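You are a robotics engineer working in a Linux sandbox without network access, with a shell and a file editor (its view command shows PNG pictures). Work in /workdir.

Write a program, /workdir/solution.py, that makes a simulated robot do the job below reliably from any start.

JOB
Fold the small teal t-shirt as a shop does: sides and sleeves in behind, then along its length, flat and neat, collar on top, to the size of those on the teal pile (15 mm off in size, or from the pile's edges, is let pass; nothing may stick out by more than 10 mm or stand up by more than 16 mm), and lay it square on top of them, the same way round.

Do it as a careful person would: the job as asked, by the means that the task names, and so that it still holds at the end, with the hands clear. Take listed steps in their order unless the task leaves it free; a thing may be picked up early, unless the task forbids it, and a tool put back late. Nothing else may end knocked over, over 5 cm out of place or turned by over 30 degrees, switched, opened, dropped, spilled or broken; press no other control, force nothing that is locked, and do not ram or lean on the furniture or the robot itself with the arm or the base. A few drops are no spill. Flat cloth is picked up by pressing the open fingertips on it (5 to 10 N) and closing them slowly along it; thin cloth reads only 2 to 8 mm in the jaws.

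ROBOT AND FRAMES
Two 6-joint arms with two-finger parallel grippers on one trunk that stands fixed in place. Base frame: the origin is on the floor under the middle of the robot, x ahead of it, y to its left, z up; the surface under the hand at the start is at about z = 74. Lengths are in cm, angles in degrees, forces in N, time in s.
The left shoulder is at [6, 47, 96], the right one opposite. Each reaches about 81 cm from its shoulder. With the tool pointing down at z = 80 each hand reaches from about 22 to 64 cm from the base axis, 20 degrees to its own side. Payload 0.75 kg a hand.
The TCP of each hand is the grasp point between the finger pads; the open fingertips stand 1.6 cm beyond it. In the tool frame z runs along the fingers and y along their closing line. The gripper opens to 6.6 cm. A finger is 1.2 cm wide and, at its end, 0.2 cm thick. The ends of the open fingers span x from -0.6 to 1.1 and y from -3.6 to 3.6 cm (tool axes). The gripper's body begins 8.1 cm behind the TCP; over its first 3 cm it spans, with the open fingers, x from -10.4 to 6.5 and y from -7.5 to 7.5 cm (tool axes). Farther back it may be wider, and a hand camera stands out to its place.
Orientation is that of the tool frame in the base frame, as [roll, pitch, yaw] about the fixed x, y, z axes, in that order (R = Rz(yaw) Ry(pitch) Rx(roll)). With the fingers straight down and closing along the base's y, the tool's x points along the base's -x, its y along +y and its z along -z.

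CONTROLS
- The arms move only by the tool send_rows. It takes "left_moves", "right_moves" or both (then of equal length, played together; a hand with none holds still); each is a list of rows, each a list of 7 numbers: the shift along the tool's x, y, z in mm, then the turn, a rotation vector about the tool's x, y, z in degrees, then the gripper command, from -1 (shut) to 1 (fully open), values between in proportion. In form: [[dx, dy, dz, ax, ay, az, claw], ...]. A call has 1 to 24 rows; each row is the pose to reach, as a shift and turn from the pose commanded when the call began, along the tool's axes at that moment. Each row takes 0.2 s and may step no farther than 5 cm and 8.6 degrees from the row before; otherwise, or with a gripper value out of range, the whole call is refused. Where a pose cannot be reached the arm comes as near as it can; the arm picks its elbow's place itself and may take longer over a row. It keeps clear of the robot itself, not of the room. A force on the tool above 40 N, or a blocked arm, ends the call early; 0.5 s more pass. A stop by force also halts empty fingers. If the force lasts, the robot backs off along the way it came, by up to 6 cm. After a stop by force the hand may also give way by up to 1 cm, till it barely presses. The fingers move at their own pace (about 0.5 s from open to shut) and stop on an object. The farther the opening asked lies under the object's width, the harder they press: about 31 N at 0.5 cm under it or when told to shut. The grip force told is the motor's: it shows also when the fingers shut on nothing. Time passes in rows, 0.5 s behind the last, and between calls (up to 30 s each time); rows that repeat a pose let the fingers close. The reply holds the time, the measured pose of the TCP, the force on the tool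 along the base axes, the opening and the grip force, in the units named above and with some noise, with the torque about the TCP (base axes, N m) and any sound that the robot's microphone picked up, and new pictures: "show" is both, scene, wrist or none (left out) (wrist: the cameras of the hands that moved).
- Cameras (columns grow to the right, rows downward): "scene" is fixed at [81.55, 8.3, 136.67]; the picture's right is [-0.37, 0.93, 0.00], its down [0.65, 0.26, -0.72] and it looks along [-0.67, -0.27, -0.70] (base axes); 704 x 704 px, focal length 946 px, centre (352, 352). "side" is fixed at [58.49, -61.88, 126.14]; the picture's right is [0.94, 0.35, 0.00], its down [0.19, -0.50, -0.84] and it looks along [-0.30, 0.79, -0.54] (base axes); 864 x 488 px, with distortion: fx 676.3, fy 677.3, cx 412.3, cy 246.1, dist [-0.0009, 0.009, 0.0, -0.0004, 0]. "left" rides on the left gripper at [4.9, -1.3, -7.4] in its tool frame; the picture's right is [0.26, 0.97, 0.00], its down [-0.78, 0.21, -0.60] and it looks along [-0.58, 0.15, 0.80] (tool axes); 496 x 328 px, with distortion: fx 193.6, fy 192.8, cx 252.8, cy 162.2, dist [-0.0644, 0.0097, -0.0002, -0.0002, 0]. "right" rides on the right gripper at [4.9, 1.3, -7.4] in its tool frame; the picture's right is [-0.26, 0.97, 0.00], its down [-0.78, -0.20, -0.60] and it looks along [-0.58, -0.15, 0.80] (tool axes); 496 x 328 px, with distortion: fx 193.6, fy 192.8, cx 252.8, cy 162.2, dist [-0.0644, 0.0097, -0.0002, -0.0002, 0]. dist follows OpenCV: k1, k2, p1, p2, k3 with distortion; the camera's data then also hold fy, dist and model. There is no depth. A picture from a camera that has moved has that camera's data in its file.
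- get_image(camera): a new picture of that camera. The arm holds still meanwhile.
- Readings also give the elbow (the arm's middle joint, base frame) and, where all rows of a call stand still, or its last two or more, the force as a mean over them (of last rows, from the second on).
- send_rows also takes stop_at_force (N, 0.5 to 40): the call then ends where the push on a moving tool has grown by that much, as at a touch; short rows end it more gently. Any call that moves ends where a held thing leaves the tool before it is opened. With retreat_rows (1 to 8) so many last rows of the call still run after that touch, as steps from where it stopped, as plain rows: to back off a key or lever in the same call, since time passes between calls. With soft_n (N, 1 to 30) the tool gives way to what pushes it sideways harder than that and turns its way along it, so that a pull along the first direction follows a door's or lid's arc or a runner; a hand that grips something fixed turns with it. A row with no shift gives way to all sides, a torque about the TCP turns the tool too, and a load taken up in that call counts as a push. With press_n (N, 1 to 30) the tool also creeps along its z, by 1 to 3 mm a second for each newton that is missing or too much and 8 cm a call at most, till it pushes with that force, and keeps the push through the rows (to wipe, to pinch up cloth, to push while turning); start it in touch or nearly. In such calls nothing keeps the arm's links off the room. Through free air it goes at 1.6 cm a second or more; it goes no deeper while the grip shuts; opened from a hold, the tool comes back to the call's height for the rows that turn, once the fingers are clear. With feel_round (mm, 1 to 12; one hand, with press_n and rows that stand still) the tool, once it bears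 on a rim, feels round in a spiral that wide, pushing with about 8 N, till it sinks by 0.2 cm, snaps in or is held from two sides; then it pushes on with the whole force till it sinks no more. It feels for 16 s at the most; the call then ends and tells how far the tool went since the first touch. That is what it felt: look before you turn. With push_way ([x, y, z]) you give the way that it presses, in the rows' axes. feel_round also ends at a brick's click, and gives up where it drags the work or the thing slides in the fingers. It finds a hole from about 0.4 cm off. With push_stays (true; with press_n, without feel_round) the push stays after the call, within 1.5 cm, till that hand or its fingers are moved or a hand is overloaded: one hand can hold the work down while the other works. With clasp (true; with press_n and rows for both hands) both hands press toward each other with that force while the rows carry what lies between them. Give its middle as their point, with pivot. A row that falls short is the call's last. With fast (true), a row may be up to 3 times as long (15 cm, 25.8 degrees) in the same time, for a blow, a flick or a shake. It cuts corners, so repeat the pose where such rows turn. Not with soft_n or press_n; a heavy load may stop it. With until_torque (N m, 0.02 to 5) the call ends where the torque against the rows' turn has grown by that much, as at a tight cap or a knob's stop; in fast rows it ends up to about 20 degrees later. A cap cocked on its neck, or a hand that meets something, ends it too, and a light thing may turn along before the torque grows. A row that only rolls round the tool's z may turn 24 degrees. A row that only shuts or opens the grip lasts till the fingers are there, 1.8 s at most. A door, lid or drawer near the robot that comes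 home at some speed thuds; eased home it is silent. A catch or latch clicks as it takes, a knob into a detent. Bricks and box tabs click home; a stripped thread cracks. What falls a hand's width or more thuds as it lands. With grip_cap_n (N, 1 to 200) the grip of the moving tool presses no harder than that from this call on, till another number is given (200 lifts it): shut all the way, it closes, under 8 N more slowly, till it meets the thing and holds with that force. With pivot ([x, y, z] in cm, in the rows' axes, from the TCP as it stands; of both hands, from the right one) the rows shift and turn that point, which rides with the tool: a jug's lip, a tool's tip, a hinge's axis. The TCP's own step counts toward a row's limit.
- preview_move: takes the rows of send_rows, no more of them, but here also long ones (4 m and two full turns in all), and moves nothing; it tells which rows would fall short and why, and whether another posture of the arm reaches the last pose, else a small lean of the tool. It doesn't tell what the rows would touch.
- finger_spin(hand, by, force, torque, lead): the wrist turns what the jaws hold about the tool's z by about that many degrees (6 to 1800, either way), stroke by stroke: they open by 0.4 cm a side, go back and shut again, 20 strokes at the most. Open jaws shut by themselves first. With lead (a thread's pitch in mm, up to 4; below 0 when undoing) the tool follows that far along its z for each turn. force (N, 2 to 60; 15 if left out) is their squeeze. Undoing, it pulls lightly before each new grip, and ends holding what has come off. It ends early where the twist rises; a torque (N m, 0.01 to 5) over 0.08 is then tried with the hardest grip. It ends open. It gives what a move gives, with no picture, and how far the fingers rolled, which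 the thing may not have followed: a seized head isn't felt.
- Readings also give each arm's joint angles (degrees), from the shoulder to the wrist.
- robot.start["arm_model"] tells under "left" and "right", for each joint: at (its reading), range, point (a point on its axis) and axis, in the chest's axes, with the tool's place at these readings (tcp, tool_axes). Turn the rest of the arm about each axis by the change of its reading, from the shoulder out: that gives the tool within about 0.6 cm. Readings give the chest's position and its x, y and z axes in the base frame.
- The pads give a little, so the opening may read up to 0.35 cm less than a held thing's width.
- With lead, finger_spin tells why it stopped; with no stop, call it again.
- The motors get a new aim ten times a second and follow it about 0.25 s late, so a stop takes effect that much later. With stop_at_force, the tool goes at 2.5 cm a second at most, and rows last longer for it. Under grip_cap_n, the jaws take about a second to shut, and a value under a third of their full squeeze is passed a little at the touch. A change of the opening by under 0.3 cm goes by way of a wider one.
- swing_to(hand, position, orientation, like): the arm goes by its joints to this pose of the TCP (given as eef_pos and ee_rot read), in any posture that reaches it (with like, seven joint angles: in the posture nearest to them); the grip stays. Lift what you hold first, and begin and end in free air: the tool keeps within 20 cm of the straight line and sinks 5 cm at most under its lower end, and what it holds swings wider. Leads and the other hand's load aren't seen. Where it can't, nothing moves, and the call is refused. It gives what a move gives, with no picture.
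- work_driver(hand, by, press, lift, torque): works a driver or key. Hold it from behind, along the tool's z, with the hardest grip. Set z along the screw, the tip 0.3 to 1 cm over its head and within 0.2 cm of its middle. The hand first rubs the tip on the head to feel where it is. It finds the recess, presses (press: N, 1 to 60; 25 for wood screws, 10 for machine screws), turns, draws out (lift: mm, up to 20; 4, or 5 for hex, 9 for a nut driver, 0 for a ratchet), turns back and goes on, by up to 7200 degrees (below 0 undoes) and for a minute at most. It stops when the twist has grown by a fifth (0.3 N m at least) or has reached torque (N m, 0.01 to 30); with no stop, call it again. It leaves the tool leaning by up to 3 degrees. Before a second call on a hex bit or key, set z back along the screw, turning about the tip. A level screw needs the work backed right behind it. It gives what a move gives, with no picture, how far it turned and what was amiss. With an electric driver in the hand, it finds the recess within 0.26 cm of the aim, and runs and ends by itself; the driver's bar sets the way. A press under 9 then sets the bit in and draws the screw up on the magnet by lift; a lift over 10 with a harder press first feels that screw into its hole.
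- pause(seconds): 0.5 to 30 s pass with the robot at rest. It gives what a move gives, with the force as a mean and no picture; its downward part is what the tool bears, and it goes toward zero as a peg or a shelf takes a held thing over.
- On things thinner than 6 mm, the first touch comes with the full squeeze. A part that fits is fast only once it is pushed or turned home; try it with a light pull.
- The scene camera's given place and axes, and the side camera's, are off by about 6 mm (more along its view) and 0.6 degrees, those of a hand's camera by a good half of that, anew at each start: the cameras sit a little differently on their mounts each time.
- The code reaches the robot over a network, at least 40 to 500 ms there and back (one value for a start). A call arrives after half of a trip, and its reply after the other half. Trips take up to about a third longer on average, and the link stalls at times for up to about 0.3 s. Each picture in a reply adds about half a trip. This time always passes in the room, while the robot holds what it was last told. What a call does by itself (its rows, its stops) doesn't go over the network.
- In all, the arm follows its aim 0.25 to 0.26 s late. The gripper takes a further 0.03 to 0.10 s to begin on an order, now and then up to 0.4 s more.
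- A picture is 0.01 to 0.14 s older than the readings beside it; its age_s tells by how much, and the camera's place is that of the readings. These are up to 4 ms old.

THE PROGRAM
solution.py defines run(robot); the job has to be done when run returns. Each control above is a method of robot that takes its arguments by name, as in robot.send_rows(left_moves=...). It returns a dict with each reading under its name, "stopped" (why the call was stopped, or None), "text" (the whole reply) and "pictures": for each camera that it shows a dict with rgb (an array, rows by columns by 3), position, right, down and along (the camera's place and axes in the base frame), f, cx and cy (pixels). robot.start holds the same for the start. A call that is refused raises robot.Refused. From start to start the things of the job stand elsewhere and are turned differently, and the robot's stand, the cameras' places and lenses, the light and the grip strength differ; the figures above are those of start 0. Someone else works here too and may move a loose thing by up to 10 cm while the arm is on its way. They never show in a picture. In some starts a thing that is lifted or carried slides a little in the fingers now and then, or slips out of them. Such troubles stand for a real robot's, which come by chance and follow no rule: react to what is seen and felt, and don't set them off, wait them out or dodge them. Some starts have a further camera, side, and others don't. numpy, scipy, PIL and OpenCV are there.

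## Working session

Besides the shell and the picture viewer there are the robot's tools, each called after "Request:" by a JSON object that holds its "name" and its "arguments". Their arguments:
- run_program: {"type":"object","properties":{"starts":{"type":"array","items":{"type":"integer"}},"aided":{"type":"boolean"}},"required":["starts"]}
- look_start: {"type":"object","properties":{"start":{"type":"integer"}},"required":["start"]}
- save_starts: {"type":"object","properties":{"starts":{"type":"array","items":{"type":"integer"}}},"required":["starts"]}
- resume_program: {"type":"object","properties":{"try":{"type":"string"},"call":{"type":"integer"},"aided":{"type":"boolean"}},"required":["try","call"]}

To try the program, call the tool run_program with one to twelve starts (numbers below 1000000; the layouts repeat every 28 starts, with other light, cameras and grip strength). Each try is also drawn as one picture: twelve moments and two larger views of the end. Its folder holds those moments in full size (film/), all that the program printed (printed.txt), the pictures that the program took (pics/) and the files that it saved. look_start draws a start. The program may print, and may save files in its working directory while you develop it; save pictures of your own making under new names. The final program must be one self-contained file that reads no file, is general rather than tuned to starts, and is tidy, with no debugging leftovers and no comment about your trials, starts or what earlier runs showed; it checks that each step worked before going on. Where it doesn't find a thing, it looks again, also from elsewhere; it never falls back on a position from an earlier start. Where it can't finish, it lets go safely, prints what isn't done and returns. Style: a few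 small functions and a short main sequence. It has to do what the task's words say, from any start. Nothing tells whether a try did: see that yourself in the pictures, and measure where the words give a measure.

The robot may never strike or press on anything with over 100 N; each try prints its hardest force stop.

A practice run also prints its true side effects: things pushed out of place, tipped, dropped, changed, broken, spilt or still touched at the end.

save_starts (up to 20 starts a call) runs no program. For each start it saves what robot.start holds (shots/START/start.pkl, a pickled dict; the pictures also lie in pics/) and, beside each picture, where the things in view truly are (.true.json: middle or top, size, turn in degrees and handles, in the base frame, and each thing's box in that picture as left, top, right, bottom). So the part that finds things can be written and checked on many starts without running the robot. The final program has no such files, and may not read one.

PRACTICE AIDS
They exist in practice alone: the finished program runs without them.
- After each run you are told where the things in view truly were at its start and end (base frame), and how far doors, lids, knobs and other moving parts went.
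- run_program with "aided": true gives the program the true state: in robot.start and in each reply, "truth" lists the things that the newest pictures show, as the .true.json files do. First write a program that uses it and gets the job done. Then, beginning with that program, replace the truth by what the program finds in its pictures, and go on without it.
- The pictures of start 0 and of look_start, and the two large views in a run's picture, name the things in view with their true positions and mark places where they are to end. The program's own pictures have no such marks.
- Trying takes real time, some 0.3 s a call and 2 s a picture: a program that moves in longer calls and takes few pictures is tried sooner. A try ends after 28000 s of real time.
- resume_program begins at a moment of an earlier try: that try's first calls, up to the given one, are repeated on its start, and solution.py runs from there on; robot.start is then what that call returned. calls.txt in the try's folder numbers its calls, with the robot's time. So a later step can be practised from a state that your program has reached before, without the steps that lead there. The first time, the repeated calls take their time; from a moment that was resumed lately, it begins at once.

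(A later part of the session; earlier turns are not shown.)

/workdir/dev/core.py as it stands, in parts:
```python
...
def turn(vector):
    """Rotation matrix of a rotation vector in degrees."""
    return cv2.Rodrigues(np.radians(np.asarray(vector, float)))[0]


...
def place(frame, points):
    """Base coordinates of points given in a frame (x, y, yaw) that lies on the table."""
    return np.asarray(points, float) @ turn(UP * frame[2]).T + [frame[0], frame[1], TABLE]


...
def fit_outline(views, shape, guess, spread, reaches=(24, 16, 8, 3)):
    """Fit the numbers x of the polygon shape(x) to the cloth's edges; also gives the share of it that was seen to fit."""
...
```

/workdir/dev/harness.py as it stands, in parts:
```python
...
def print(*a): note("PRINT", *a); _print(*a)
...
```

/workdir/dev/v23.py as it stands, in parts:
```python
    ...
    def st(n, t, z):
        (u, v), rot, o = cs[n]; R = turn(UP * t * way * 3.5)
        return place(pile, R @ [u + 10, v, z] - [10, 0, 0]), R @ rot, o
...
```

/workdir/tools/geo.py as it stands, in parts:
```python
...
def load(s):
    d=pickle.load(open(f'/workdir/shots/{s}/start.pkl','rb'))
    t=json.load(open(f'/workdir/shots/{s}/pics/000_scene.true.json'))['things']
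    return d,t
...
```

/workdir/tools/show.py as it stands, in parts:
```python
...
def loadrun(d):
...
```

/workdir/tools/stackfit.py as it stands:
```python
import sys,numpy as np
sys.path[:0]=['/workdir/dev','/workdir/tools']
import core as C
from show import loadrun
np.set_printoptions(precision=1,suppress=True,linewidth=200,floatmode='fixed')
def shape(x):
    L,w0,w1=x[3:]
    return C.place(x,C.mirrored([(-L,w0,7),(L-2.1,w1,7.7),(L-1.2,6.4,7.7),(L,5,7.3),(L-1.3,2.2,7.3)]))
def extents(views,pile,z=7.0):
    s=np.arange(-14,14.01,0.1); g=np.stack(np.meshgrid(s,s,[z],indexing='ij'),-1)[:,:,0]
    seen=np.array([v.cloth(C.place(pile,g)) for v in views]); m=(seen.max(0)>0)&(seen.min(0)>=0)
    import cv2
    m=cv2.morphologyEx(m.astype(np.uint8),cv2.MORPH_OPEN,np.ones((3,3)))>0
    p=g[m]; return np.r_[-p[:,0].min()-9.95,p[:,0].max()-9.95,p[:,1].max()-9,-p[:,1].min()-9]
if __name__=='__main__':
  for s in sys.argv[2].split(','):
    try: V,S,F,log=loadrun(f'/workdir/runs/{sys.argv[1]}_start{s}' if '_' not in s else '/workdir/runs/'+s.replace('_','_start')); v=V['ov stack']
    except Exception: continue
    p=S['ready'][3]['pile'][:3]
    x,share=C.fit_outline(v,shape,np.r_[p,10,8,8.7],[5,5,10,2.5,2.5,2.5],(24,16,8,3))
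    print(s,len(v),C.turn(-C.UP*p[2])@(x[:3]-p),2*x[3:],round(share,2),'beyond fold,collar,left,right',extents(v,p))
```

```bash
cd /workdir && cat > tools/collar.py <<'EOF'
"""collar.py RUN...: the fitted stack against the truth"""
import sys,glob,pickle,numpy as np
sys.path[:0]=['/workdir/dev','/workdir/tools']
import core as C
from show import loadrun
from stackfit import shape,extents
np.set_printoptions(precision=1,suppress=True,linewidth=220,floatmode='fixed',sign=' ')
for run in sys.argv[1:]:
  for d in sorted(glob.glob(f'/workdir/runs/{run}_start*')):
    try: V,S,F,log=loadrun(d); v=V['ov stack']
    except Exception: continue
    p=S['ready'][3]['pile'][:3]
    x,share=C.fit_outline(v,shape,np.r_[p,10,8,8.7],[5,5,10,2.5,2.5,2.5],(24,16,8,3))
    loc=lambda q,f:((np.array(q)-[f[0],f[1],74])@C.turn(C.UP*f[2]))[:2]
    on=False; T={}
    for l in log:
        if l[0]=='call' and l[3].get('truth'):
            for t in l[3]['truth']: T['neck' in t]=t
        if l[0]=='mark' and l[1]=='fit stack': break
    tp=np.r_[T[False]['centre'][:2],T[False]['yaw']+90]; t=T[True]
    print(d.split('/')[-1].ljust(13),'fit',C.turn(-C.UP*p[2])@(x[:3]-p),2*x[3:],'collar',loc(C.place(x,(x[3]-1.3,0,0)),p),'true neck',loc(t['neck'],tp),'hem',loc(t['own_corners'][0],tp),loc(t['own_corners'][1],tp),'mid',loc(t['centre'],tp),'ext F,C,L,R',extents(v,p),'pile err',loc([*tp[:2],0],p),round(tp[2]-p[2],1))
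print(t)
EOF
python3 tools/collar.py 021 022 023
```

```text
021_start0    fit [-0.2 -0.0  0.4] [ 20.9  15.7  19.6] collar [ 8.9  0.0] true neck [ 9.3  0.2] hem [ 7.5  4.0] [ 7.8 -8.2] mid [-0.8 -0.8] ext F,C,L,R [ 1.3  0.2  0.1  0.5] pile err [-0.7  1.1] 1.3
021_start12   fit [-0.0  0.3  1.5] [ 20.8  15.9  19.3] collar [ 9.1  0.6] true neck [ 9.6  0.1] hem [ 8.1  6.0] [ 7.2 -6.3] mid [-0.6 -0.3] ext F,C,L,R [ 0.5  0.1  0.7 -0.2] pile err [-0.2  0.7] 0.2
021_start13   fit [-0.1  0.3  0.7] [ 20.9  17.1  19.9] collar [ 9.0  0.4] true neck [ 9.6 -0.0] hem [ 8.9  7.2] [ 5.7 -8.3] mid [-0.5 -0.3] ext F,C,L,R [ 0.5  0.0  1.0  0.9] pile err [-0.0  0.5] 0.4
021_start15   fit [ 0.1  1.0  5.2] [ 20.6  16.1  19.4] collar [ 9.1  1.8] true neck [ 9.7  1.0] hem [ 8.4  5.7] [ 8.6 -4.0] mid [-0.2  0.1] ext F,C,L,R [ 0.5  0.1  1.9 -1.1] pile err [-0.2  0.8] 0.8
021_start20   fit [ 0.1  0.9  2.3] [ 20.8  17.0  17.8] collar [ 9.2  1.2] true neck [ 10.0   1.5] hem [ 6.6  8.0] [ 7.0 -5.1] mid [-0.6  0.7] ext F,C,L,R [ 0.6  0.3  1.0 -0.9] pile err [-0.8 -0.2] 0.6
021_start24   fit [ 0.5  0.9  3.2] [ 20.3  16.2  18.6] collar [ 9.3  1.4] true neck [ 9.8  2.0] hem [ 8.9  3.3] [ 8.5 -4.9] mid [ 0.1  0.4] ext F,C,L,R [-0.3  0.3  1.0 -1.2] pile err [-0.7  0.3] 0.3
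021_start25   fit [ 0.3 -0.0  0.3] [ 20.9  16.5  18.2] collar [ 9.5  0.0] true neck [10.0 -0.3] hem [ 7.9  4.0] [ 8.0 -6.3] mid [-0.3 -0.6] ext F,C,L,R [ 0.6  0.3 -0.2 -0.2] pile err [ 0.2  0.6] 0.2
021_start27   fit [-0.3 -0.8 -4.7] [ 20.5  16.4  18.8] collar [ 8.6 -1.6] true neck [ 8.9 -3.3] hem [ 8.4  3.7] [ 4.9 -6.9] mid [-1.0 -1.2] ext F,C,L,R [ 0.9  0.1 -1.0  1.2] pile err [-1.0  0.2] -0.4
021_start3    fit [ 0.4  0.1 -1.2] [ 20.4  17.0  19.1] collar [ 9.3 -0.1] true neck [10.1 -0.2] hem [ 8.7  7.2] [ 6.9 -6.4] mid [-0.1  0.1] ext F,C,L,R [-0.2  0.4  0.7  0.5] pile err [-0.7  0.0] -0.2
021_start4    fit [ 0.5  0.0  0.9] [ 20.6  16.0  18.0] collar [ 9.5  0.2] true neck [10.4 -0.7] hem [ 8.3  5.7] [ 6.7 -4.8] mid [-0.1 -0.1] ext F,C,L,R [-0.1  0.3  0.3 -0.2] pile err [-0.9 -0.1] -1.0
021_start9    fit [-0.2  0.3  2.8] [ 20.7  16.6  17.5] collar [ 8.9  0.7] true neck [ 9.4  0.3] hem [ 7.5  5.4] [ 7.1 -5.5] mid [-0.9 -0.3] ext F,C,L,R [ 0.8 -0.2  0.2 -0.8] pile err [-0.8  0.5] -0.5
022_start108  fit [-0.3  0.3 -0.8] [ 20.5  15.8  17.9] collar [ 8.7  0.2] true neck [ 9.2 -0.4] hem [ 8.2  3.3] [ 6.0 -5.2] mid [-0.7 -0.2] ext F,C,L,R [ 0.8 -0.3 -0.0 -0.5] pile err [-0.7  0.4] 1.3
022_start132  fit [ 0.2 -0.3 -0.6] [ 20.5  16.0  19.3] collar [ 9.2 -0.4] true neck [ 9.7 -0.6] hem [ 8.6  5.2] [ 8.5 -6.8] mid [-0.2 -0.3] ext F,C,L,R [-0.0  0.3 -0.2  0.8] pile err [-0.8 -0.2] 0.6
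022_start144  fit [-0.3 -0.0  1.3] [ 20.0  16.6  19.2] collar [ 8.4  0.2] true neck [ 8.9  0.4] hem [ 7.9  4.3] [ 9.1 -6.3] mid [-0.6  0.1] ext F,C,L,R [ 0.4 -0.2 -0.0  0.5] pile err [-1.0 -0.3] -0.4
022_start190  fit [ 0.1  0.1  0.4] [ 20.4  17.5  20.7] collar [ 9.0  0.2] true neck [ 9.8  0.1] hem [ 9.4  7.0] [ 8.0 -6.1] mid [-0.1 -0.1] ext F,C,L,R [ 0.2  0.2  0.8  0.9] pile err [-0.1  0.2] 1.4
022_start209  fit [-0.2  0.5 -1.1] [ 20.0  15.9  19.9] collar [ 8.5  0.3] true neck [ 8.9  0.0] hem [ 8.0  7.8] [ 8.9 -6.3] mid [-0.5 -0.2] ext F,C,L,R [ 0.3 -0.4  1.1  0.3] pile err [-0.1  0.5] 0.1
022_start236  fit [-0.6  0.3 -2.0] [ 20.5  17.1  18.5] collar [ 8.4  0.0] true neck [ 8.9 -1.1] hem [ 6.4  4.5] [ 8.0 -5.1] mid [-1.4 -0.2] ext F,C,L,R [ 0.9 -0.6  0.4 -0.1] pile err [-0.1  0.7] 0.6
022_start263  fit [ 0.5 -0.7 -2.5] [ 20.4  15.4  20.1] collar [ 9.3 -1.0] true neck [ 9.9 -2.9] hem [ 7.3  4.5] [ 8.5 -7.0] mid [-0.3 -0.8] ext F,C,L,R [-0.1  0.6 -0.1  1.4] pile err [-0.2  0.1] -0.3
022_start299  fit [-0.0 -0.3 -0.9] [ 20.2  17.3  19.5] collar [ 8.8 -0.4] true neck [ 9.0  0.1] hem [ 6.9  3.4] [ 8.1 -5.3] mid [-0.8 -0.4] ext F,C,L,R [ 0.4  0.1 -0.2  1.0] pile err [-1.1 -0.2] -1.1
022_start331  fit [-0.0  0.4 -1.3] [ 20.2  17.6  18.3] collar [ 8.8  0.2] true neck [ 9.3  0.0] hem [ 8.3  5.7] [ 8.3 -3.8] mid [-0.6  0.2] ext F,C,L,R [ 0.5  0.0  0.4 -0.1] pile err [-0.2 -0.0] -0.7
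022_start343  fit [-0.6  0.4  2.7] [ 21.1  17.1  19.8] collar [ 8.6  0.8] true neck [ 9.3  1.0] hem [ 6.9  6.1] [ 5.4 -8.2] mid [-1.2  0.1] ext F,C,L,R [ 1.2 -0.2  1.3  0.2] pile err [-0.2  0.7] 0.7
022_start55   fit [-0.1 -0.5 -1.3] [ 20.4  17.4  19.3] collar [ 8.9 -0.7] true neck [ 9.1 -1.8] hem [ 8.8  6.8] [ 8.9 -6.6] mid [-0.6 -0.8] ext F,C,L,R [ 0.2 -0.3 -0.2  0.8] pile err [-1.0  0.2] 0.0
022_start71   fit [ 0.1  0.3  0.2] [ 20.4  18.5  19.3] collar [ 9.1  0.3] true neck [ 8.9  0.6] hem [ 8.5  8.4] [ 8.6 -4.3] mid [-0.7  0.1] ext F,C,L,R [-0.0  0.2  0.8  0.0] pile err [ 0.3  0.2] -2.7
023_start375  fit [-0.4  0.1  2.4] [ 20.2  18.3  18.4] collar [ 8.4  0.5] true neck [ 9.1  1.1] hem [ 8.0  3.3] [ 7.1 -7.1] mid [-1.0  0.0] ext F,C,L,R [ 0.8 -0.3  0.4  0.2] pile err [-0.3 -0.1] 0.3
023_start419  fit [ 0.0  0.2  1.4] [ 20.0  17.1  19.3] collar [ 8.7  0.4] true neck [ 9.0  0.1] hem [ 10.0   5.6] [ 8.9 -5.6] mid [-0.4 -0.0] ext F,C,L,R [-0.0  0.1  0.8  0.2] pile err [-1.0 -0.0] 1.1
023_start439  fit [-0.9  0.5  1.3] [ 20.5  16.8  19.8] collar [ 8.1  0.7] true neck [ 8.7  0.8] hem [ 7.9  6.5] [ 6.0 -7.0] mid [-1.3  0.1] ext F,C,L,R [ 1.2 -0.8  1.1  0.4] pile err [-1.1 -0.2] 0.1
023_start454  fit [-1.1  0.5  4.1] [ 19.9  17.1  19.3] collar [ 7.5  1.1] true neck [ 8.0  1.2] hem [ 7.5  5.7] [ 7.7 -3.7] mid [-1.5  0.2] ext F,C,L,R [ 1.2 -1.1  1.5 -0.2] pile err [-0.4  0.1] 0.0
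023_start477  fit [-0.1 -0.1 -1.8] [ 21.0  18.4  18.8] collar [ 9.1 -0.4] true neck [ 9.9 -0.7] hem [ 8.2  6.5] [ 5.8 -6.8] mid [-0.8 -0.4] ext F,C,L,R [ 0.8  0.4  0.3  0.7] pile err [-0.1  0.3] 0.0
023_start506  fit [-0.5  0.2 -0.4] [ 20.6  17.4  20.3] collar [ 8.5  0.1] true neck [ 9.2 -0.4] hem [ 5.9  6.4] [ 7.5 -5.7] mid [-1.3 -0.2] ext F,C,L,R [ 1.2 -0.4  0.8  0.7] pile err [-0.4  0.2] 0.3
023_start537  fit [ 0.2  0.4 -3.2] [ 19.9  16.1  20.8] collar [ 8.9 -0.1] true neck [ 9.3  0.1] hem [ 10.3   4.2] [ 8.7 -7.9] mid [ 0.1 -0.2] ext F,C,L,R [-0.2  0.4  0.8  1.0] pile err [-0.1  0.6] 0.1
023_start574  fit [-0.3  0.2  1.2] [ 20.5  17.1  20.7] collar [ 8.6  0.4] true neck [ 9.2  1.1] hem [ 8.3  7.3] [ 7.0 -6.8] mid [-0.9  0.1] ext F,C,L,R [ 0.6  0.1  1.5  0.7] pile err [-0.7 -0.3] 0.1
023_start604  fit [-0.2  0.4  1.6] [ 20.6  16.3  21.0] collar [ 8.7  0.7] true neck [ 9.4  1.3] hem [ 8.3  5.1] [ 7.9 -6.4] mid [-0.6 -0.2] ext F,C,L,R [ 0.5  0.2  1.6  0.5] pile err [-0.7  0.2] 0.0
023_start633  fit [ 0.2  0.3 -0.8] [ 20.5  18.4  17.9] collar [ 9.2  0.2] true neck [ 10.0   0.5] hem [ 7.6  2.3] [ 6.2 -6.6] mid [-0.5 -0.2] ext F,C,L,R [ 0.3  0.2  0.3  0.3] pile err [-0.5  0.4] -0.3
023_start665  fit [-0.4  0.5  0.6] [ 19.9  16.8  20.5] collar [ 8.3  0.6] true neck [ 8.6  0.3] hem [ 8.6  7.9] [ 8.6 -6.8] mid [-0.9 -0.0] ext F,C,L,R [ 0.5 -0.6  1.6  0.4] pile err [ 0.2  0.6] 1.3
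023_start698  fit [-0.3  0.2 -1.5] [ 20.4  16.9  19.6] collar [ 8.6 -0.1] true neck [ 9.2  0.2] hem [ 8.1  7.2] [ 8.5 -7.4] mid [-0.7  0.1] ext F,C,L,R [ 0.6  0.0  0.4  1.0] pile err [-0.1 -0.1] -0.2
{'name': 'small teal t-shirt', 'centre': [33.7, -16.8, 81.1], 'corners': [[25.5, -8.4, 81.4], [24.5, -24.1, 81.4], [41.3, -26.9, 81.2], [42.9, -8.2, 81.1]], 'top_z': 83.0, 'own_corners': [[43.1, -10.5, 80.5], [42.2, -25.1, 80.4], [38.5, -13.5, 80.8], [36.9, -20.1, 81.1]], 'lies_open': 0.3, 'neck': [43.6, -17.6, 80.3]}
```

```bash
cd /workdir && cat > tools/corners.py <<'EOF'
"""corners.py RUN...: true corners in the true pile's frame"""
import sys,glob,pickle,numpy as np
sys.path[:0]=['/workdir/dev','/workdir/tools']
import core as C
np.set_printoptions(precision=1,suppress=True,linewidth=220,floatmode='fixed',sign=' ')
for run in sys.argv[1:]:
  for d in sorted(glob.glob(f'/workdir/runs/{run}_start*')):
    log=pickle.load(open(d+'/log.pkl','rb'))
    loc=lambda q,f:((np.array(q)-[f[0],f[1],74])@C.turn(C.UP*f[2]))[...,:2]
    T={}; out=[]
    def show():
        tp=np.r_[T[False]['centre'][:2],T[False]['yaw']+90]; t=T[True]
        c=loc(t['corners'],tp); c=c[np.argsort(np.arctan2(c[:,1],c[:,0]))]
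        out.append(' '.join(map(str,c))+f" top {t['top_z']} open {t['lies_open']}")
    for l in log:
        if l[0]=='call' and l[3].get('truth'):
            for t in l[3]['truth']: T['neck' in t]=t
        if l[0]=='mark' and l[1]=='fit stack' and not out: show()
    if out:
        if run!='023': show()
        print(d.split('/')[-1].ljust(13),' | '.join(out))
print(T)
EOF
python3 tools/corners.py 021 022 023; cat shots/0/pics/*scene.true.json | head -80
```

```text
021_start0    [-9.2 -8.0] [  8.1 -10.3] [ 8.5  7.8] [-9.6  7.6] top 83.0 open 0.3 | [-9.0 -7.7] [  8.4 -10.0] [ 8.8  8.2] [-9.3  7.9] top 83.0 open 0.29
021_start12   [-9.3 -8.0] [ 8.2 -9.4] [ 7.5  9.2] [-8.7  7.5] top 82.9 open 0.29 | [-9.3 -8.0] [ 8.2 -9.4] [ 7.5  9.2] [-8.7  7.5] top 82.9 open 0.29
021_start13   [-9.1 -8.7] [ 8.3 -9.5] [ 8.0  9.5] [-9.1  7.8] top 83.1 open 0.31 | [-9.4 -8.2] [ 8.1 -9.6] [ 8.4  9.5] [-8.7  8.3] top 83.1 open 0.32
021_start15   [-8.1 -8.5] [ 8.9 -8.6] [ 8.2  9.5] [-9.1  7.4] top 82.7 open 0.29 | [-7.6 -7.9] [ 9.4 -8.0] [  8.9  10.1] [-8.5  8.1] top 82.7 open 0.3
021_start20   [-8.8 -7.8] [ 9.3 -7.1] [  8.6  10.0] [-9.2  8.1] top 83.0 open 0.29 | [-8.7 -7.7] [ 9.4 -6.9] [  8.7  10.3] [-9.1  8.3] top 83.1 open 0.3
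021_start24   [-7.7 -7.7] [ 9.0 -7.6] [  7.5  10.1] [-8.8  6.6] top 83.0 open 0.27 | [-7.4 -7.3] [ 9.3 -7.4] [  8.3  10.6] [-8.4  7.1] top 83.0 open 0.28
021_start25   [-8.7 -7.9] [ 9.2 -8.7] [ 9.4  7.5] [-8.9  7.7] top 82.7 open 0.29 | [-8.9 -8.0] [ 8.9 -9.2] [ 9.7  6.8] [-8.6  7.8] top 82.7 open 0.29
021_start27   [-10.2  -8.0] [  6.7 -10.6] [ 9.6  5.2] [-9.3  6.6] top 83.1 open 0.29 | [-10.5  -8.3] [  6.5 -11.1] [ 9.7  4.5] [-9.3  6.4] top 83.1 open 0.29
021_start3    [-8.8 -7.6] [ 9.0 -8.9] [ 9.4  8.2] [-8.0  8.5] top 82.8 open 0.29 | [-8.9 -7.8] [ 8.7 -9.2] [ 9.4  7.9] [-8.0  8.4] top 82.7 open 0.3
021_start4    [-8.9 -7.9] [ 8.8 -9.0] [ 9.6  8.0] [-8.9  6.9] top 83.1 open 0.28 | [-8.8 -7.5] [ 8.9 -8.9] [ 10.0   8.1] [-8.6  7.3] top 83.1 open 0.29
021_start9    [-8.1 -8.4] [ 8.6 -8.2] [ 8.0  8.8] [-9.8  7.0] top 83.2 open 0.28 | [-7.7 -7.9] [ 9.0 -7.8] [ 8.5  9.2] [-9.2  7.7] top 83.2 open 0.28
022_start108  [-9.9 -7.0] [ 8.0 -8.7] [ 8.6  8.3] [-8.9  7.6] top 83.1 open 0.27 | [-9.6 -6.5] [ 8.4 -7.9] [ 8.8  9.1] [-8.7  8.2] top 83.1 open 0.27
022_start132  [-9.3 -6.8] [  8.1 -10.0] [ 8.6  8.1] [-8.4  7.7] top 83.2 open 0.28 | [-9.4 -7.0] [  8.1 -10.0] [ 8.5  8.1] [-8.6  7.7] top 83.2 open 0.29
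022_start144  [-8.5 -8.2] [ 8.0 -9.1] [ 7.7  8.6] [-9.7  7.6] top 82.8 open 0.28 | [-8.2 -8.0] [ 8.3 -8.9] [ 7.9  8.8] [-9.5  7.8] top 82.7 open 0.28
022_start190  [-8.8 -8.2] [ 8.8 -9.3] [ 8.8  8.7] [-8.9  8.1] top 82.7 open 0.3 | [-8.9 -8.5] [ 8.7 -9.4] [ 8.7  8.5] [-9.0  7.9] top 82.7 open 0.3
022_start209  [-9.1 -7.1] [ 6.8 -9.7] [ 7.7  9.3] [-9.4  7.3] top 83.0 open 0.28 | [-9.1 -6.7] [ 7.4 -9.0] [ 8.0  9.3] [-9.1  7.8] top 83.0 open 0.28
022_start236  [-9.6 -8.1] [ 7.4 -9.5] [ 8.4  6.6] [-9.4  8.6] top 82.9 open 0.29 | [-9.5 -8.0] [ 7.4 -9.4] [ 8.6  6.7] [-9.1  8.9] top 82.9 open 0.29
022_start263  [-9.4 -7.4] [  7.9 -10.3] [ 10.2   5.8] [-8.6  6.8] top 82.9 open 0.29 | [-9.4 -7.2] [  7.9 -10.3] [ 10.5   5.8] [-8.3  7.2] top 83.0 open 0.29
022_start299  [-9.3 -7.8] [ 8.2 -9.4] [ 8.1  7.7] [-9.4  8.1] top 83.0 open 0.28 | [-9.6 -7.6] [ 8.0 -9.4] [ 8.4  7.6] [-9.4  8.5] top 83.0 open 0.29
022_start331  [-8.7 -7.9] [ 8.0 -8.4] [ 7.8  9.2] [-9.2  8.0] top 83.1 open 0.29 | [-8.3 -7.6] [ 8.4 -8.2] [ 8.5  9.4] [-8.6  8.4] top 83.1 open 0.29
022_start343  [-9.8 -8.2] [ 8.5 -8.5] [ 7.6  9.5] [-9.5  7.9] top 82.9 open 0.31 | [-9.4 -7.6] [ 8.7 -8.1] [  7.8  10.1] [-9.3  8.5] top 82.9 open 0.31
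022_start55   [-8.9 -8.6] [  7.7 -10.2] [ 7.6  8.8] [-8.0  8.0] top 82.9 open 0.29 | [-9.0 -8.7] [  7.5 -10.5] [ 7.7  8.4] [-9.0  7.0] top 82.9 open 0.29
022_start71   [-8.5 -9.3] [ 8.0 -8.8] [  7.9  10.4] [-9.2  8.2] top 82.9 open 0.3 | [-7.9 -8.7] [ 8.7 -8.4] [  8.9  10.7] [-8.3  9.0] top 82.9 open 0.31
023_start375  [-9.4 -8.4] [ 7.9 -8.2] [ 7.5  9.5] [-9.6  7.8] top 83.0 open 0.29
023_start419  [-9.4 -7.7] [ 8.2 -8.5] [ 9.5  7.8] [-8.8  7.5] top 82.7 open 0.29
023_start439  [-10.2  -7.7] [ 7.0 -8.6] [  7.0  10.0] [-9.9  7.7] top 82.8 open 0.3
023_start454  [-9.6 -8.1] [ 7.3 -8.2] [  6.0  10.6] [-10.7   7.4] top 82.7 open 0.28
023_start477  [-9.5 -8.8] [ 8.3 -9.3] [ 8.8  8.8] [-8.3  8.6] top 83.3 open 0.31
023_start506  [-9.4 -8.0] [ 7.7 -9.9] [ 8.0  8.1] [-10.1   8.4] top 82.9 open 0.3
023_start537  [-9.0 -7.5] [  7.2 -10.7] [ 8.4  9.5] [-8.0  8.1] top 82.9 open 0.3
023_start574  [-9.2 -8.3] [ 8.0 -8.3] [ 7.9  9.8] [-9.3  7.9] top 83.1 open 0.31
023_start604  [-9.4 -8.2] [ 8.4 -9.2] [ 7.5  9.8] [-9.6  7.4] top 82.7 open 0.31
023_start633  [-8.8 -8.4] [ 8.7 -8.9] [ 8.9  8.8] [-8.4  8.4] top 82.9 open 0.3
023_start665  [-9.5 -8.2] [ 7.0 -9.7] [ 8.2  8.9] [-9.4  8.4] top 82.6 open 0.3
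023_start698  [-9.2 -7.9] [ 7.7 -9.3] [ 7.7  9.5] [-9.6  7.8] top 83.0 open 0.3
{True: {'name': 'small teal t-shirt', 'centre': [38.4, -29.1, 85.9], 'corners': [[36.3, -13.9, 81.5], [30.7, -20.1, 82.6], [39.2, -37.8, 80.8], [47.4, -32.9, 74.2]], 'top_z': 101.4, 'own_corners': [[36.3, -13.9, 81.5], [46.6, -32.1, 74.2], [44.6, -33.7, 81.9], [37.6, -20.6, 84.0]], 'lies_open': 0.21, 'neck': [40.9, -33.7, 96.3]}, False: {'name': 'folded teal t-shirt', 'centre': [34.3, -17.2, 75.0], 'size': [18.0, 19.9, 2.0], 'yaw': -96.0, 'tilt': 0, 'foot_top_z': [73.7, 76.2]}}
{"time_s": 0.0, "things": [{"name": "small teal t-shirt", "centre": [49.9, -12.0, 74.2], "corners": [[59.2, 11.4, 74.3], [28.9, 2.4, 74.3], [29.9, -27.8, 74.2], [60.8, -34.6, 74.3]], "top_z": 74.8, "own_corners": [[29.9, -27.8, 74.2], [28.9, 2.4, 74.3], [59.2, 11.4, 74.3], [60.8, -34.6, 74.3]], "lies_open": 1.0, "neck": [67.9, -11.4, 74.2], "box": [0, 367, 519, 704]}, {"name": "folded teal t-shirt", "centre": [43.7, -49.2, 79.1], "size": [18.0, 19.9, 2.0], "yaw": -101.0, "tilt": 0, "foot_top_z": [78.1, 80.1], "box": [0, 319, 27, 371]}, {"name": "folded teal t-shirt", "centre": [43.0, -49.2, 77.0], "size": [18.0, 19.9, 2.0], "yaw": -100.0, "tilt": 0, "foot_top_z": [75.8, 78.3], "box": [0, 342, 38, 392]}, {"name": "folded teal t-shirt", "centre": [43.5, -49.8, 75.0], "size": [18.0, 19.9, 2.0], "yaw": -102.0, "tilt": 0, "foot_top_z": [73.7, 76.2], "box": [0, 369, 34, 409]}]}
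```

```bash
cd /workdir && sed -i "s/for t in l\[3\]\['truth'\]: T\['neck' in t\]=t/for t in l[3]['truth']:\n                if 'neck' in t or t['centre'][2]>78: T['neck' in t]=t/" tools/corners.py tools/collar.py && sed -i '$d' tools/corners.py tools/collar.py && python3 tools/collar.py 021 022 023 | cut -c1-14,56-220
```

```text
021_start0    collar [ 8.9  0.0] true neck [ 9.1  0.8] hem [ 7.3  4.6] [ 7.8 -7.6] mid [-1.0 -0.3] ext F,C,L,R [ 1.3  0.2  0.1  0.5] pile err [-0.5  0.6] 0.3
021_start12   collar [ 9.1  0.6] true neck [ 9.5  0.4] hem [ 8.0  6.4] [ 7.1 -6.0] mid [-0.6  0.0] ext F,C,L,R [ 0.5  0.1  0.7 -0.2] pile err [-0.1  0.3] 0.2
021_start13   collar [ 9.0  0.4] true neck [ 9.4  0.3] hem [ 8.7  7.6] [ 5.5 -7.9] mid [-0.7  0.0] ext F,C,L,R [ 0.5  0.0  1.0  0.9] pile err [ 0.2  0.2] 0.4
021_start15   collar [ 9.1  1.8] true neck [ 9.4  1.9] hem [ 8.0  6.4] [ 8.4 -3.2] mid [-0.5  0.7] ext F,C,L,R [ 0.5  0.1  1.9 -1.1] pile err [ 0.1  0.1] -0.2
021_start20   collar [ 9.2  1.2] true neck [ 9.8  1.5] hem [ 6.3  8.0] [ 6.9 -5.1] mid [-0.8  0.5] ext F,C,L,R [ 0.6  0.3  1.0 -0.9] pile err [-0.6 -0.1] -0.4
021_start24   collar [ 9.3  1.4] true neck [ 9.6  2.4] hem [ 8.7  3.7] [ 8.4 -4.5] mid [ 0.0  0.6] ext F,C,L,R [-0.3  0.3  1.0 -1.2] pile err [-0.6  0.1] -0.7
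021_start25   collar [ 9.5  0.0] true neck [ 9.8  0.2] hem [ 7.8  4.5] [ 7.8 -5.8] mid [-0.5 -0.2] ext F,C,L,R [ 0.6  0.3 -0.2 -0.2] pile err [ 0.4  0.1] 0.2
021_start27   collar [ 8.6 -1.6] true neck [ 8.9 -3.1] hem [ 8.4  3.9] [ 4.9 -6.7] mid [-1.0 -1.0] ext F,C,L,R [ 0.9  0.1 -1.0  1.2] pile err [-1.0 -0.0] -0.4
021_start3    collar [ 9.3 -0.1] true neck [ 9.9 -0.5] hem [ 8.5  7.0] [ 6.7 -6.6] mid [-0.3 -0.1] ext F,C,L,R [-0.2  0.4  0.7  0.5] pile err [-0.5  0.2] -0.2
021_start4    collar [ 9.5  0.2] true neck [10.3 -1.0] hem [ 8.3  5.4] [ 6.5 -5.1] mid [-0.2 -0.2] ext F,C,L,R [-0.1  0.3  0.3 -0.2] pile err [-0.8 -0.0] -0.0
021_start9    collar [ 8.9  0.7] true neck [ 9.3  0.6] hem [ 7.4  5.7] [ 7.0 -5.2] mid [-1.0  0.0] ext F,C,L,R [ 0.8 -0.2  0.2 -0.8] pile err [-0.7  0.1] -0.5
022_start108  collar [ 8.7  0.2] true neck [ 9.0  0.1] hem [ 8.0  3.7] [ 5.9 -4.8] mid [-0.9  0.0] ext F,C,L,R [ 0.8 -0.3 -0.0 -0.5] pile err [-0.5  0.1] 0.3
022_start132  collar [ 9.2 -0.4] true neck [ 9.6 -0.5] hem [ 8.4  5.2] [ 8.6 -6.7] mid [-0.3 -0.4] ext F,C,L,R [-0.0  0.3 -0.2  0.8] pile err [-0.7 -0.1] -0.4
022_start144  collar [ 8.4  0.2] true neck [ 8.8  0.3] hem [ 7.8  4.2] [ 9.0 -6.4] mid [-0.7 -0.0] ext F,C,L,R [ 0.4 -0.2 -0.0  0.5] pile err [-0.9 -0.2] -0.4
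022_start190  collar [ 9.0  0.2] true neck [ 9.4  0.3] hem [ 9.0  7.2] [ 7.8 -5.9] mid [-0.4 -0.1] ext F,C,L,R [ 0.2  0.2  0.8  0.9] pile err [ 0.2  0.2] 0.4
022_start209  collar [ 8.5  0.3] true neck [ 8.7  0.5] hem [ 7.8  8.3] [ 8.8 -5.9] mid [-0.6  0.3] ext F,C,L,R [ 0.3 -0.4  1.1  0.3] pile err [ 0.1 -0.0] 0.1
022_start236  collar [ 8.4  0.0] true neck [ 8.7 -0.9] hem [ 6.3  4.8] [ 7.8 -4.8] mid [-1.6  0.1] ext F,C,L,R [ 0.9 -0.6  0.4 -0.1] pile err [-0.0  0.5] 0.6
022_start263  collar [ 9.3 -1.0] true neck [ 9.8 -3.0] hem [ 7.2  4.4] [ 8.4 -7.1] mid [-0.4 -0.9] ext F,C,L,R [-0.1  0.6 -0.1  1.4] pile err [-0.1  0.2] -0.3
022_start299  collar [ 8.8 -0.4] true neck [ 8.9 -0.0] hem [ 6.8  3.3] [ 7.9 -5.4] mid [-0.9 -0.4] ext F,C,L,R [ 0.4  0.1 -0.2  1.0] pile err [-1.0 -0.2] -0.1
022_start331  collar [ 8.8  0.2] true neck [ 9.2 -0.2] hem [ 8.3  5.6] [ 8.1 -3.9] mid [-0.7  0.3] ext F,C,L,R [ 0.5  0.0  0.4 -0.1] pile err [-0.1 -0.0] 0.3
022_start343  collar [ 8.6  0.8] true neck [ 9.1  1.2] hem [ 6.8  6.3] [ 5.3 -7.9] mid [-1.4  0.3] ext F,C,L,R [ 1.2 -0.2  1.3  0.2] pile err [-0.1  0.4] 0.7
022_start55   collar [ 8.9 -0.7] true neck [ 9.0 -1.6] hem [ 8.7  7.0] [ 8.8 -6.5] mid [-0.8 -0.6] ext F,C,L,R [ 0.2 -0.3 -0.2  0.8] pile err [-0.9  0.0] 0.0
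022_start71   collar [ 9.1  0.3] true neck [ 9.2  0.2] hem [ 9.3  7.9] [ 8.7 -4.8] mid [-0.4  0.1] ext F,C,L,R [-0.0  0.2  0.8  0.0] pile err [ 0.0  0.2] 0.3
023_start375  collar [ 8.4  0.5] true neck [ 9.0  0.9] hem [ 7.9  3.1] [ 7.0 -7.3] mid [-1.2 -0.2] ext F,C,L,R [ 0.8 -0.3  0.4  0.2] pile err [-0.2  0.1] 0.3
023_start419  collar [ 8.7  0.4] true neck [ 8.9  0.2] hem [ 9.8  5.8] [ 8.9 -5.5] mid [-0.5 -0.1] ext F,C,L,R [-0.0  0.1  0.8  0.2] pile err [-0.9 -0.0] 0.1
023_start439  collar [ 8.1  0.7] true neck [ 8.6  0.7] hem [ 7.8  6.5] [ 5.9 -7.0] mid [-1.4  0.1] ext F,C,L,R [ 1.2 -0.8  1.1  0.4] pile err [-1.0 -0.1] 0.1
023_start454  collar [ 7.5  1.1] true neck [ 7.8  1.1] hem [ 7.4  5.6] [ 7.5 -3.8] mid [-1.7  0.1] ext F,C,L,R [ 1.2 -1.1  1.5 -0.2] pile err [-0.2  0.2] 0.0
023_start477  collar [ 9.1 -0.4] true neck [ 9.8 -0.6] hem [ 8.1  6.6] [ 5.7 -6.7] mid [-0.9 -0.3] ext F,C,L,R [ 0.8  0.4  0.3  0.7] pile err [-0.0  0.3] 0.0
023_start506  collar [ 8.5  0.1] true neck [ 9.1 -0.4] hem [ 5.8  6.4] [ 7.4 -5.7] mid [-1.4 -0.2] ext F,C,L,R [ 1.2 -0.4  0.8  0.7] pile err [-0.3  0.2] 0.3
023_start537  collar [ 8.9 -0.1] true neck [ 9.2  0.4] hem [ 10.2   4.5] [ 8.6 -7.7] mid [ 0.0  0.1] ext F,C,L,R [-0.2  0.4  0.8  1.0] pile err [ 0.0  0.3] 0.1
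023_start574  collar [ 8.6  0.4] true neck [ 9.2  1.0] hem [ 8.3  7.2] [ 7.0 -6.9] mid [-0.9  0.0] ext F,C,L,R [ 0.6  0.1  1.5  0.7] pile err [-0.7 -0.2] 0.1
023_start604  collar [ 8.7  0.7] true neck [ 9.2  1.8] hem [ 8.0  5.6] [ 7.9 -5.9] mid [-0.8  0.2] ext F,C,L,R [ 0.5  0.2  1.6  0.5] pile err [-0.5 -0.1] -1.0
023_start633  collar [ 9.2  0.2] true neck [ 9.9  0.4] hem [ 7.5  2.3] [ 5.9 -6.6] mid [-0.6 -0.1] ext F,C,L,R [ 0.3  0.2  0.3  0.3] pile err [-0.4  0.3] 0.7
023_start665  collar [ 8.3  0.6] true neck [ 8.5  0.8] hem [ 8.3  8.4] [ 8.6 -6.3] mid [-1.0  0.3] ext F,C,L,R [ 0.5 -0.6  1.6  0.4] pile err [ 0.3  0.3] 0.3
023_start698  collar [ 8.6 -0.1] true neck [ 9.1 -0.2] hem [ 8.1  6.9] [ 8.3 -7.7] mid [-0.8 -0.1] ext F,C,L,R [ 0.6  0.0  0.4  1.0] pile err [-0.0  0.2] 0.8
```

```bash
cd /workdir && cat > tools/widths.py <<'EOF'
import sys,glob,pickle,numpy as np
sys.path[:0]=['/workdir/dev','/workdir/tools']
import core as C
from show import loadrun
from stackfit import extents
np.set_printoptions(precision=1,suppress=True,linewidth=220,floatmode='fixed',sign=' ')
R=[]
for run in sys.argv[1:]:
  for d in sorted(glob.glob(f'/workdir/runs/{run}_start*')):
    try: V,S,F,log=loadrun(d); v=V['ov stack']
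    except Exception: continue
    s=S['fit side1'][3]['x']; pk=S['fit packet'][3]['x']; tk=S['ready'][3]['x']; p=S['ready'][3]['pile'][:3]; e=extents(v,p); st=S['fit stack'][3]['x']
    import re; P=open(d+'/notes.txt').readline(); g=lambda k:(re.findall(f"'{k}': ([-\\d.]+)",P) or ['-'])[0]
    print(d.split('/')[-1].ljust(13),g('cfold'),g('hfold'),g('uf'),g('tv'),g('end'),'strip R h,s L h,s',s[3:],'sum',s[3:5]+s[5:7],'packet',2*pk[3:],'turned',2*tk[3:],'stack',2*st[3:],'len,wid',np.array([19.9+e[0]+e[1],18+e[2]+e[3]]))
    R.append(np.r_[s[3:5]+s[5:7],2*pk[3:],2*tk[3:],19.9+e[0]+e[1],18+e[2]+e[3]])
R=np.array(R); np.set_printoptions(precision=2); print(R.mean(0),R.std(0)); print(np.corrcoef(R.T)[-2:])
EOF
python3 tools/widths.py 021 022 023
```

```text
021_start0    9.6 8.6 20.55 6 -10 strip R h,s L h,s [ 8.6  8.3  7.2  8.6] sum [ 15.8  17.0] packet [ 19.0  16.2  18.1] turned [ 18.9  17.1  18.8] stack [ 20.9  15.7  19.6] len,wid [ 21.4  18.6]
021_start12   9.6 8.6 20.55 6 -10 strip R h,s L h,s [ 8.5  7.9  8.1  8.9] sum [ 16.6  16.8] packet [ 19.0  16.7  17.1] turned [ 18.7  17.8  17.7] stack [ 20.8  16.0  19.3] len,wid [ 20.5  18.5]
021_start13   9.6 8.6 20.55 5.5 -10 strip R h,s L h,s [ 9.1  8.3  8.6  9.4] sum [ 17.7  17.7] packet [ 18.9  17.6  18.6] turned [ 18.7  18.7  18.6] stack [ 20.9  17.1  19.9] len,wid [ 20.4  19.9]
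021_start15   9.6 8.6 20.55 6 -10 strip R h,s L h,s [ 7.4  8.8  7.8  8.5] sum [ 15.2  17.2] packet [ 19.3  16.6  17.3] turned [ 19.0  17.4  17.1] stack [ 20.6  16.1  19.4] len,wid [ 20.5  18.8]
021_start20   9.6 8.6 20.55 6 -10 strip R h,s L h,s [ 8.5  8.2  8.0  8.4] sum [ 16.6  16.6] packet [ 18.9  17.6  16.8] turned [ 18.9  18.9  16.7] stack [ 20.8  17.0  17.9] len,wid [ 20.8  18.1]
021_start24   9.6 8.6 20.55 6 -10.3 strip R h,s L h,s [ 8.4  8.4  7.4  8.7] sum [ 15.8  17.1] packet [ 19.8  16.4  17.7] turned [ 19.4  16.7  17.6] stack [ 20.3  16.1  18.7] len,wid [ 19.9  17.8]
021_start25   9.6 8.6 20.55 6 -10 strip R h,s L h,s [ 7.8  8.2  7.9  8.7] sum [ 15.7  16.9] packet [ 18.9  16.5  17.2] turned [ 19.0  17.3  17.4] stack [ 20.9  16.5  18.2] len,wid [ 20.8  17.6]
021_start27   9.6 8.6 20.55 6 -10 strip R h,s L h,s [ 8.5  8.3  7.5  8.3] sum [ 16.0  16.6] packet [ 18.7  16.7  16.7] turned [ 18.4  17.5  16.6] stack [ 20.3  16.3  18.8] len,wid [ 20.9  18.2]
021_start3    9.6 8.6 20.55 6 -10.3 strip R h,s L h,s [ 8.3  8.5  8.3  8.8] sum [ 16.6  17.2] packet [ 19.2  17.3  17.1] turned [ 19.2  17.9  17.1] stack [ 20.4  17.0  19.1] len,wid [ 20.1  19.2]
021_start4    9.6 8.6 20.55 6 -10 strip R h,s L h,s [ 7.1  8.2  7.8  8.6] sum [ 14.9  16.8] packet [ 18.8  16.2  16.8] turned [ 18.8  17.1  16.8] stack [ 20.6  16.0  18.0] len,wid [ 20.1  18.1]
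021_start9    9.6 8.6 20.55 5.5 -10 strip R h,s L h,s [ 8.3  8.3  7.9  8.3] sum [ 16.2  16.6] packet [ 19.3  16.4  18.4] turned [ 19.0  16.9  18.4] stack [ 20.7  16.9  17.4] len,wid [ 20.5  17.4]
022_start108  9.6 8.6 20.55 6 -10.2 strip R h,s L h,s [ 7.8  8.6  7.6  8.4] sum [ 15.4  17.0] packet [ 19.3  16.3  17.3] turned [ 19.1  16.8  18.0] stack [ 20.5  15.8  17.9] len,wid [ 20.4  17.5]
022_start132  9.6 8.6 20.55 6 -10.2 strip R h,s L h,s [ 8.2  8.6  7.7  8.5] sum [ 15.9  17.1] packet [ 19.1  16.5  17.2] turned [ 19.3  17.5  18.0] stack [ 20.5  16.1  19.3] len,wid [ 20.2  18.6]
022_start144  9.9 9.2 20.55 6 -10.2 strip R h,s L h,s [ 8.8  8.5  8.0  8.8] sum [ 16.7  17.2] packet [ 19.4  16.3  18.6] turned [ 19.2  17.3  18.5] stack [ 20.0  16.7  19.2] len,wid [ 20.1  18.5]
022_start190  9.9 9.2 20.55 6 -10.2 strip R h,s L h,s [ 8.9  8.8  8.2  9.4] sum [ 17.1  18.3] packet [ 19.2  17.9  19.2] turned [ 19.1  19.2  19.2] stack [ 20.4  17.4  20.7] len,wid [ 20.3  19.7]
022_start209  9.9 9.2 20.55 6 -10.2 strip R h,s L h,s [ 8.0  8.6  8.0  8.6] sum [ 16.0  17.2] packet [ 19.2  16.8  17.7] turned [ 19.0  16.7  19.3] stack [ 20.0  15.9  19.9] len,wid [ 19.8  19.4]
022_start236  9.9 9.2 20.55 6 -10.2 strip R h,s L h,s [ 9.0  8.7  8.2  8.6] sum [ 17.3  17.3] packet [ 19.3  17.3  18.0] turned [ 19.3  17.9  18.8] stack [ 20.5  17.1  18.5] len,wid [ 20.2  18.3]
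022_start263  9.6 8.6 20.55 6 -10.2 strip R h,s L h,s [ 7.4  8.4  7.7  8.5] sum [ 15.0  17.0] packet [ 19.1  16.1  17.4] turned [ 19.3  17.0  17.9] stack [ 20.4  15.5  20.0] len,wid [ 20.4  19.3]
022_start299  9.9 9.2 20.55 6 -10.2 strip R h,s L h,s [ 8.9  8.9  7.9  9.1] sum [ 16.8  18.0] packet [ 19.2  17.7  18.1] turned [ 19.2  18.2  18.3] stack [ 20.3  17.2  19.5] len,wid [ 20.4  18.8]
022_start331  9.9 9.2 20.55 6 -10.2 strip R h,s L h,s [ 8.2  8.8  8.7  9.5] sum [ 16.8  18.3] packet [ 19.2  17.3  18.7] turned [ 19.2  18.2  18.7] stack [ 20.2  17.7  18.3] len,wid [ 20.4  18.3]
022_start343  9.9 9.2 20.55 6 -10.2 strip R h,s L h,s [ 8.8  8.5  7.7  8.8] sum [ 16.6  17.3] packet [ 18.7  17.0  17.6] turned [ 18.7  18.3  17.5] stack [ 21.1  17.1  19.8] len,wid [ 20.9  19.5]
022_start55   9.9 9.2 20.55 6 -10.2 strip R h,s L h,s [ 9.1  8.9  7.7  8.3] sum [ 16.8  17.2] packet [ 19.4  17.2  18.8] turned [ 19.3  17.9  18.9] stack [ 20.4  17.4  19.3] len,wid [ 19.8  18.6]
022_start71   9.9 9.2 20.55 6 -10.2 strip R h,s L h,s [ 9.2  9.0  8.9  8.9] sum [ 18.1  17.9] packet [ 19.1  18.3  18.7] turned [ 19.2  19.6  18.3] stack [ 20.4  18.5  19.3] len,wid [ 20.1  18.8]
023_start375  9.9 9.2 20.55 6.5 -10 strip R h,s L h,s [ 7.7  8.8  9.3  9.0] sum [ 17.0  17.8] packet [ 18.8  17.9  17.7] turned [ 19.1  19.2  17.3] stack [ 20.2  18.3  18.4] len,wid [ 20.4  18.6]
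023_start419  9.9 9.2 20.55 6.5 -10 strip R h,s L h,s [ 7.9  9.1  9.1  8.4] sum [ 17.0  17.4] packet [ 19.2  17.7  17.8] turned [ 19.4  18.3  18.0] stack [ 20.0  17.1  19.3] len,wid [ 20.0  19.0]
023_start439  9.9 9.2 20.55 6 -10 strip R h,s L h,s [ 8.9  8.5  8.5  8.9] sum [ 17.4  17.4] packet [ 19.0  17.4  17.6] turned [ 19.1  18.4  18.3] stack [ 20.5  16.7  19.9] len,wid [ 20.3  19.5]
023_start454  9.9 9.2 20.55 6 -10 strip R h,s L h,s [ 8.7  8.8  7.3  9.4] sum [ 16.1  18.2] packet [ 19.1  17.0  18.9] turned [ 19.1  18.0  18.8] stack [ 19.9  17.0  19.3] len,wid [ 20.0  19.3]
023_start477  9.9 9.2 20.55 6.5 -10 strip R h,s L h,s [ 9.6  9.2  8.7  9.0] sum [ 18.3  18.3] packet [ 18.9  18.5  18.0] turned [ 19.1  19.3  18.5] stack [ 21.0  18.5  18.8] len,wid [ 21.1  19.0]
023_start506  9.9 9.2 20.55 6.5 -10 strip R h,s L h,s [ 8.8  8.7  8.5  8.7] sum [ 17.3  17.4] packet [ 19.0  17.8  17.8] turned [ 19.0  18.2  18.4] stack [ 20.6  17.4  20.3] len,wid [ 20.7  19.5]
023_start537  9.9 9.2 20.55 6 -10 strip R h,s L h,s [ 7.7  9.1  7.5  9.2] sum [ 15.2  18.3] packet [ 19.4  16.5  18.9] turned [ 19.4  17.3  18.5] stack [ 20.0  16.1  20.8] len,wid [ 20.1  19.8]
023_start574  9.9 9.2 20.55 6 -10 strip R h,s L h,s [ 8.4  8.5  9.0  9.1] sum [ 17.4  17.6] packet [ 19.0  17.5  18.0] turned [ 19.1  18.9  18.5] stack [ 20.5  17.1  20.7] len,wid [ 20.6  20.2]
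023_start604  9.9 9.2 20.55 6.5 -10 strip R h,s L h,s [ 8.4  8.8  8.8  9.0] sum [ 17.2  17.8] packet [ 19.0  16.8  18.7] turned [ 19.1  17.4  18.7] stack [ 20.5  16.2  21.1] len,wid [ 20.6  20.1]
023_start633  9.9 9.2 20.55 6.5 -10 strip R h,s L h,s [ 8.7  8.7  8.4  9.2] sum [ 17.1  17.9] packet [ 19.0  17.8  18.0] turned [ 19.0  18.6  18.0] stack [ 20.5  18.4  17.9] len,wid [ 20.4  18.6]
023_start665  9.9 9.2 20.55 6 -10 strip R h,s L h,s [ 8.9  8.9  8.4  9.0] sum [ 17.3  17.9] packet [ 19.3  17.2  18.9] turned [ 19.2  18.9  18.0] stack [ 19.9  16.8  20.5] len,wid [ 19.8  20.0]
023_start698  9.9 9.2 20.55 6 -10 strip R h,s L h,s [ 9.1  8.7  8.3  8.6] sum [ 17.4  17.3] packet [ 19.0  17.6  17.4] turned [ 19.2  18.2  18.3] stack [ 20.4  16.9  19.6] len,wid [ 20.5  19.4]
[ 16.58  17.42  19.11  17.11  17.90  19.08  17.96  18.10  20.38  18.87] [ 0.85  0.50  0.22  0.64  0.69  0.21  0.79  0.68  0.37  0.74]
[[ 0.07 -0.19 -0.63  0.05 -0.31 -0.55  0.09 -0.19  1.00 -0.10]
 [ 0.40  0.55 -0.15  0.36  0.41  0.08  0.39  0.39 -0.10  1.00]]
```

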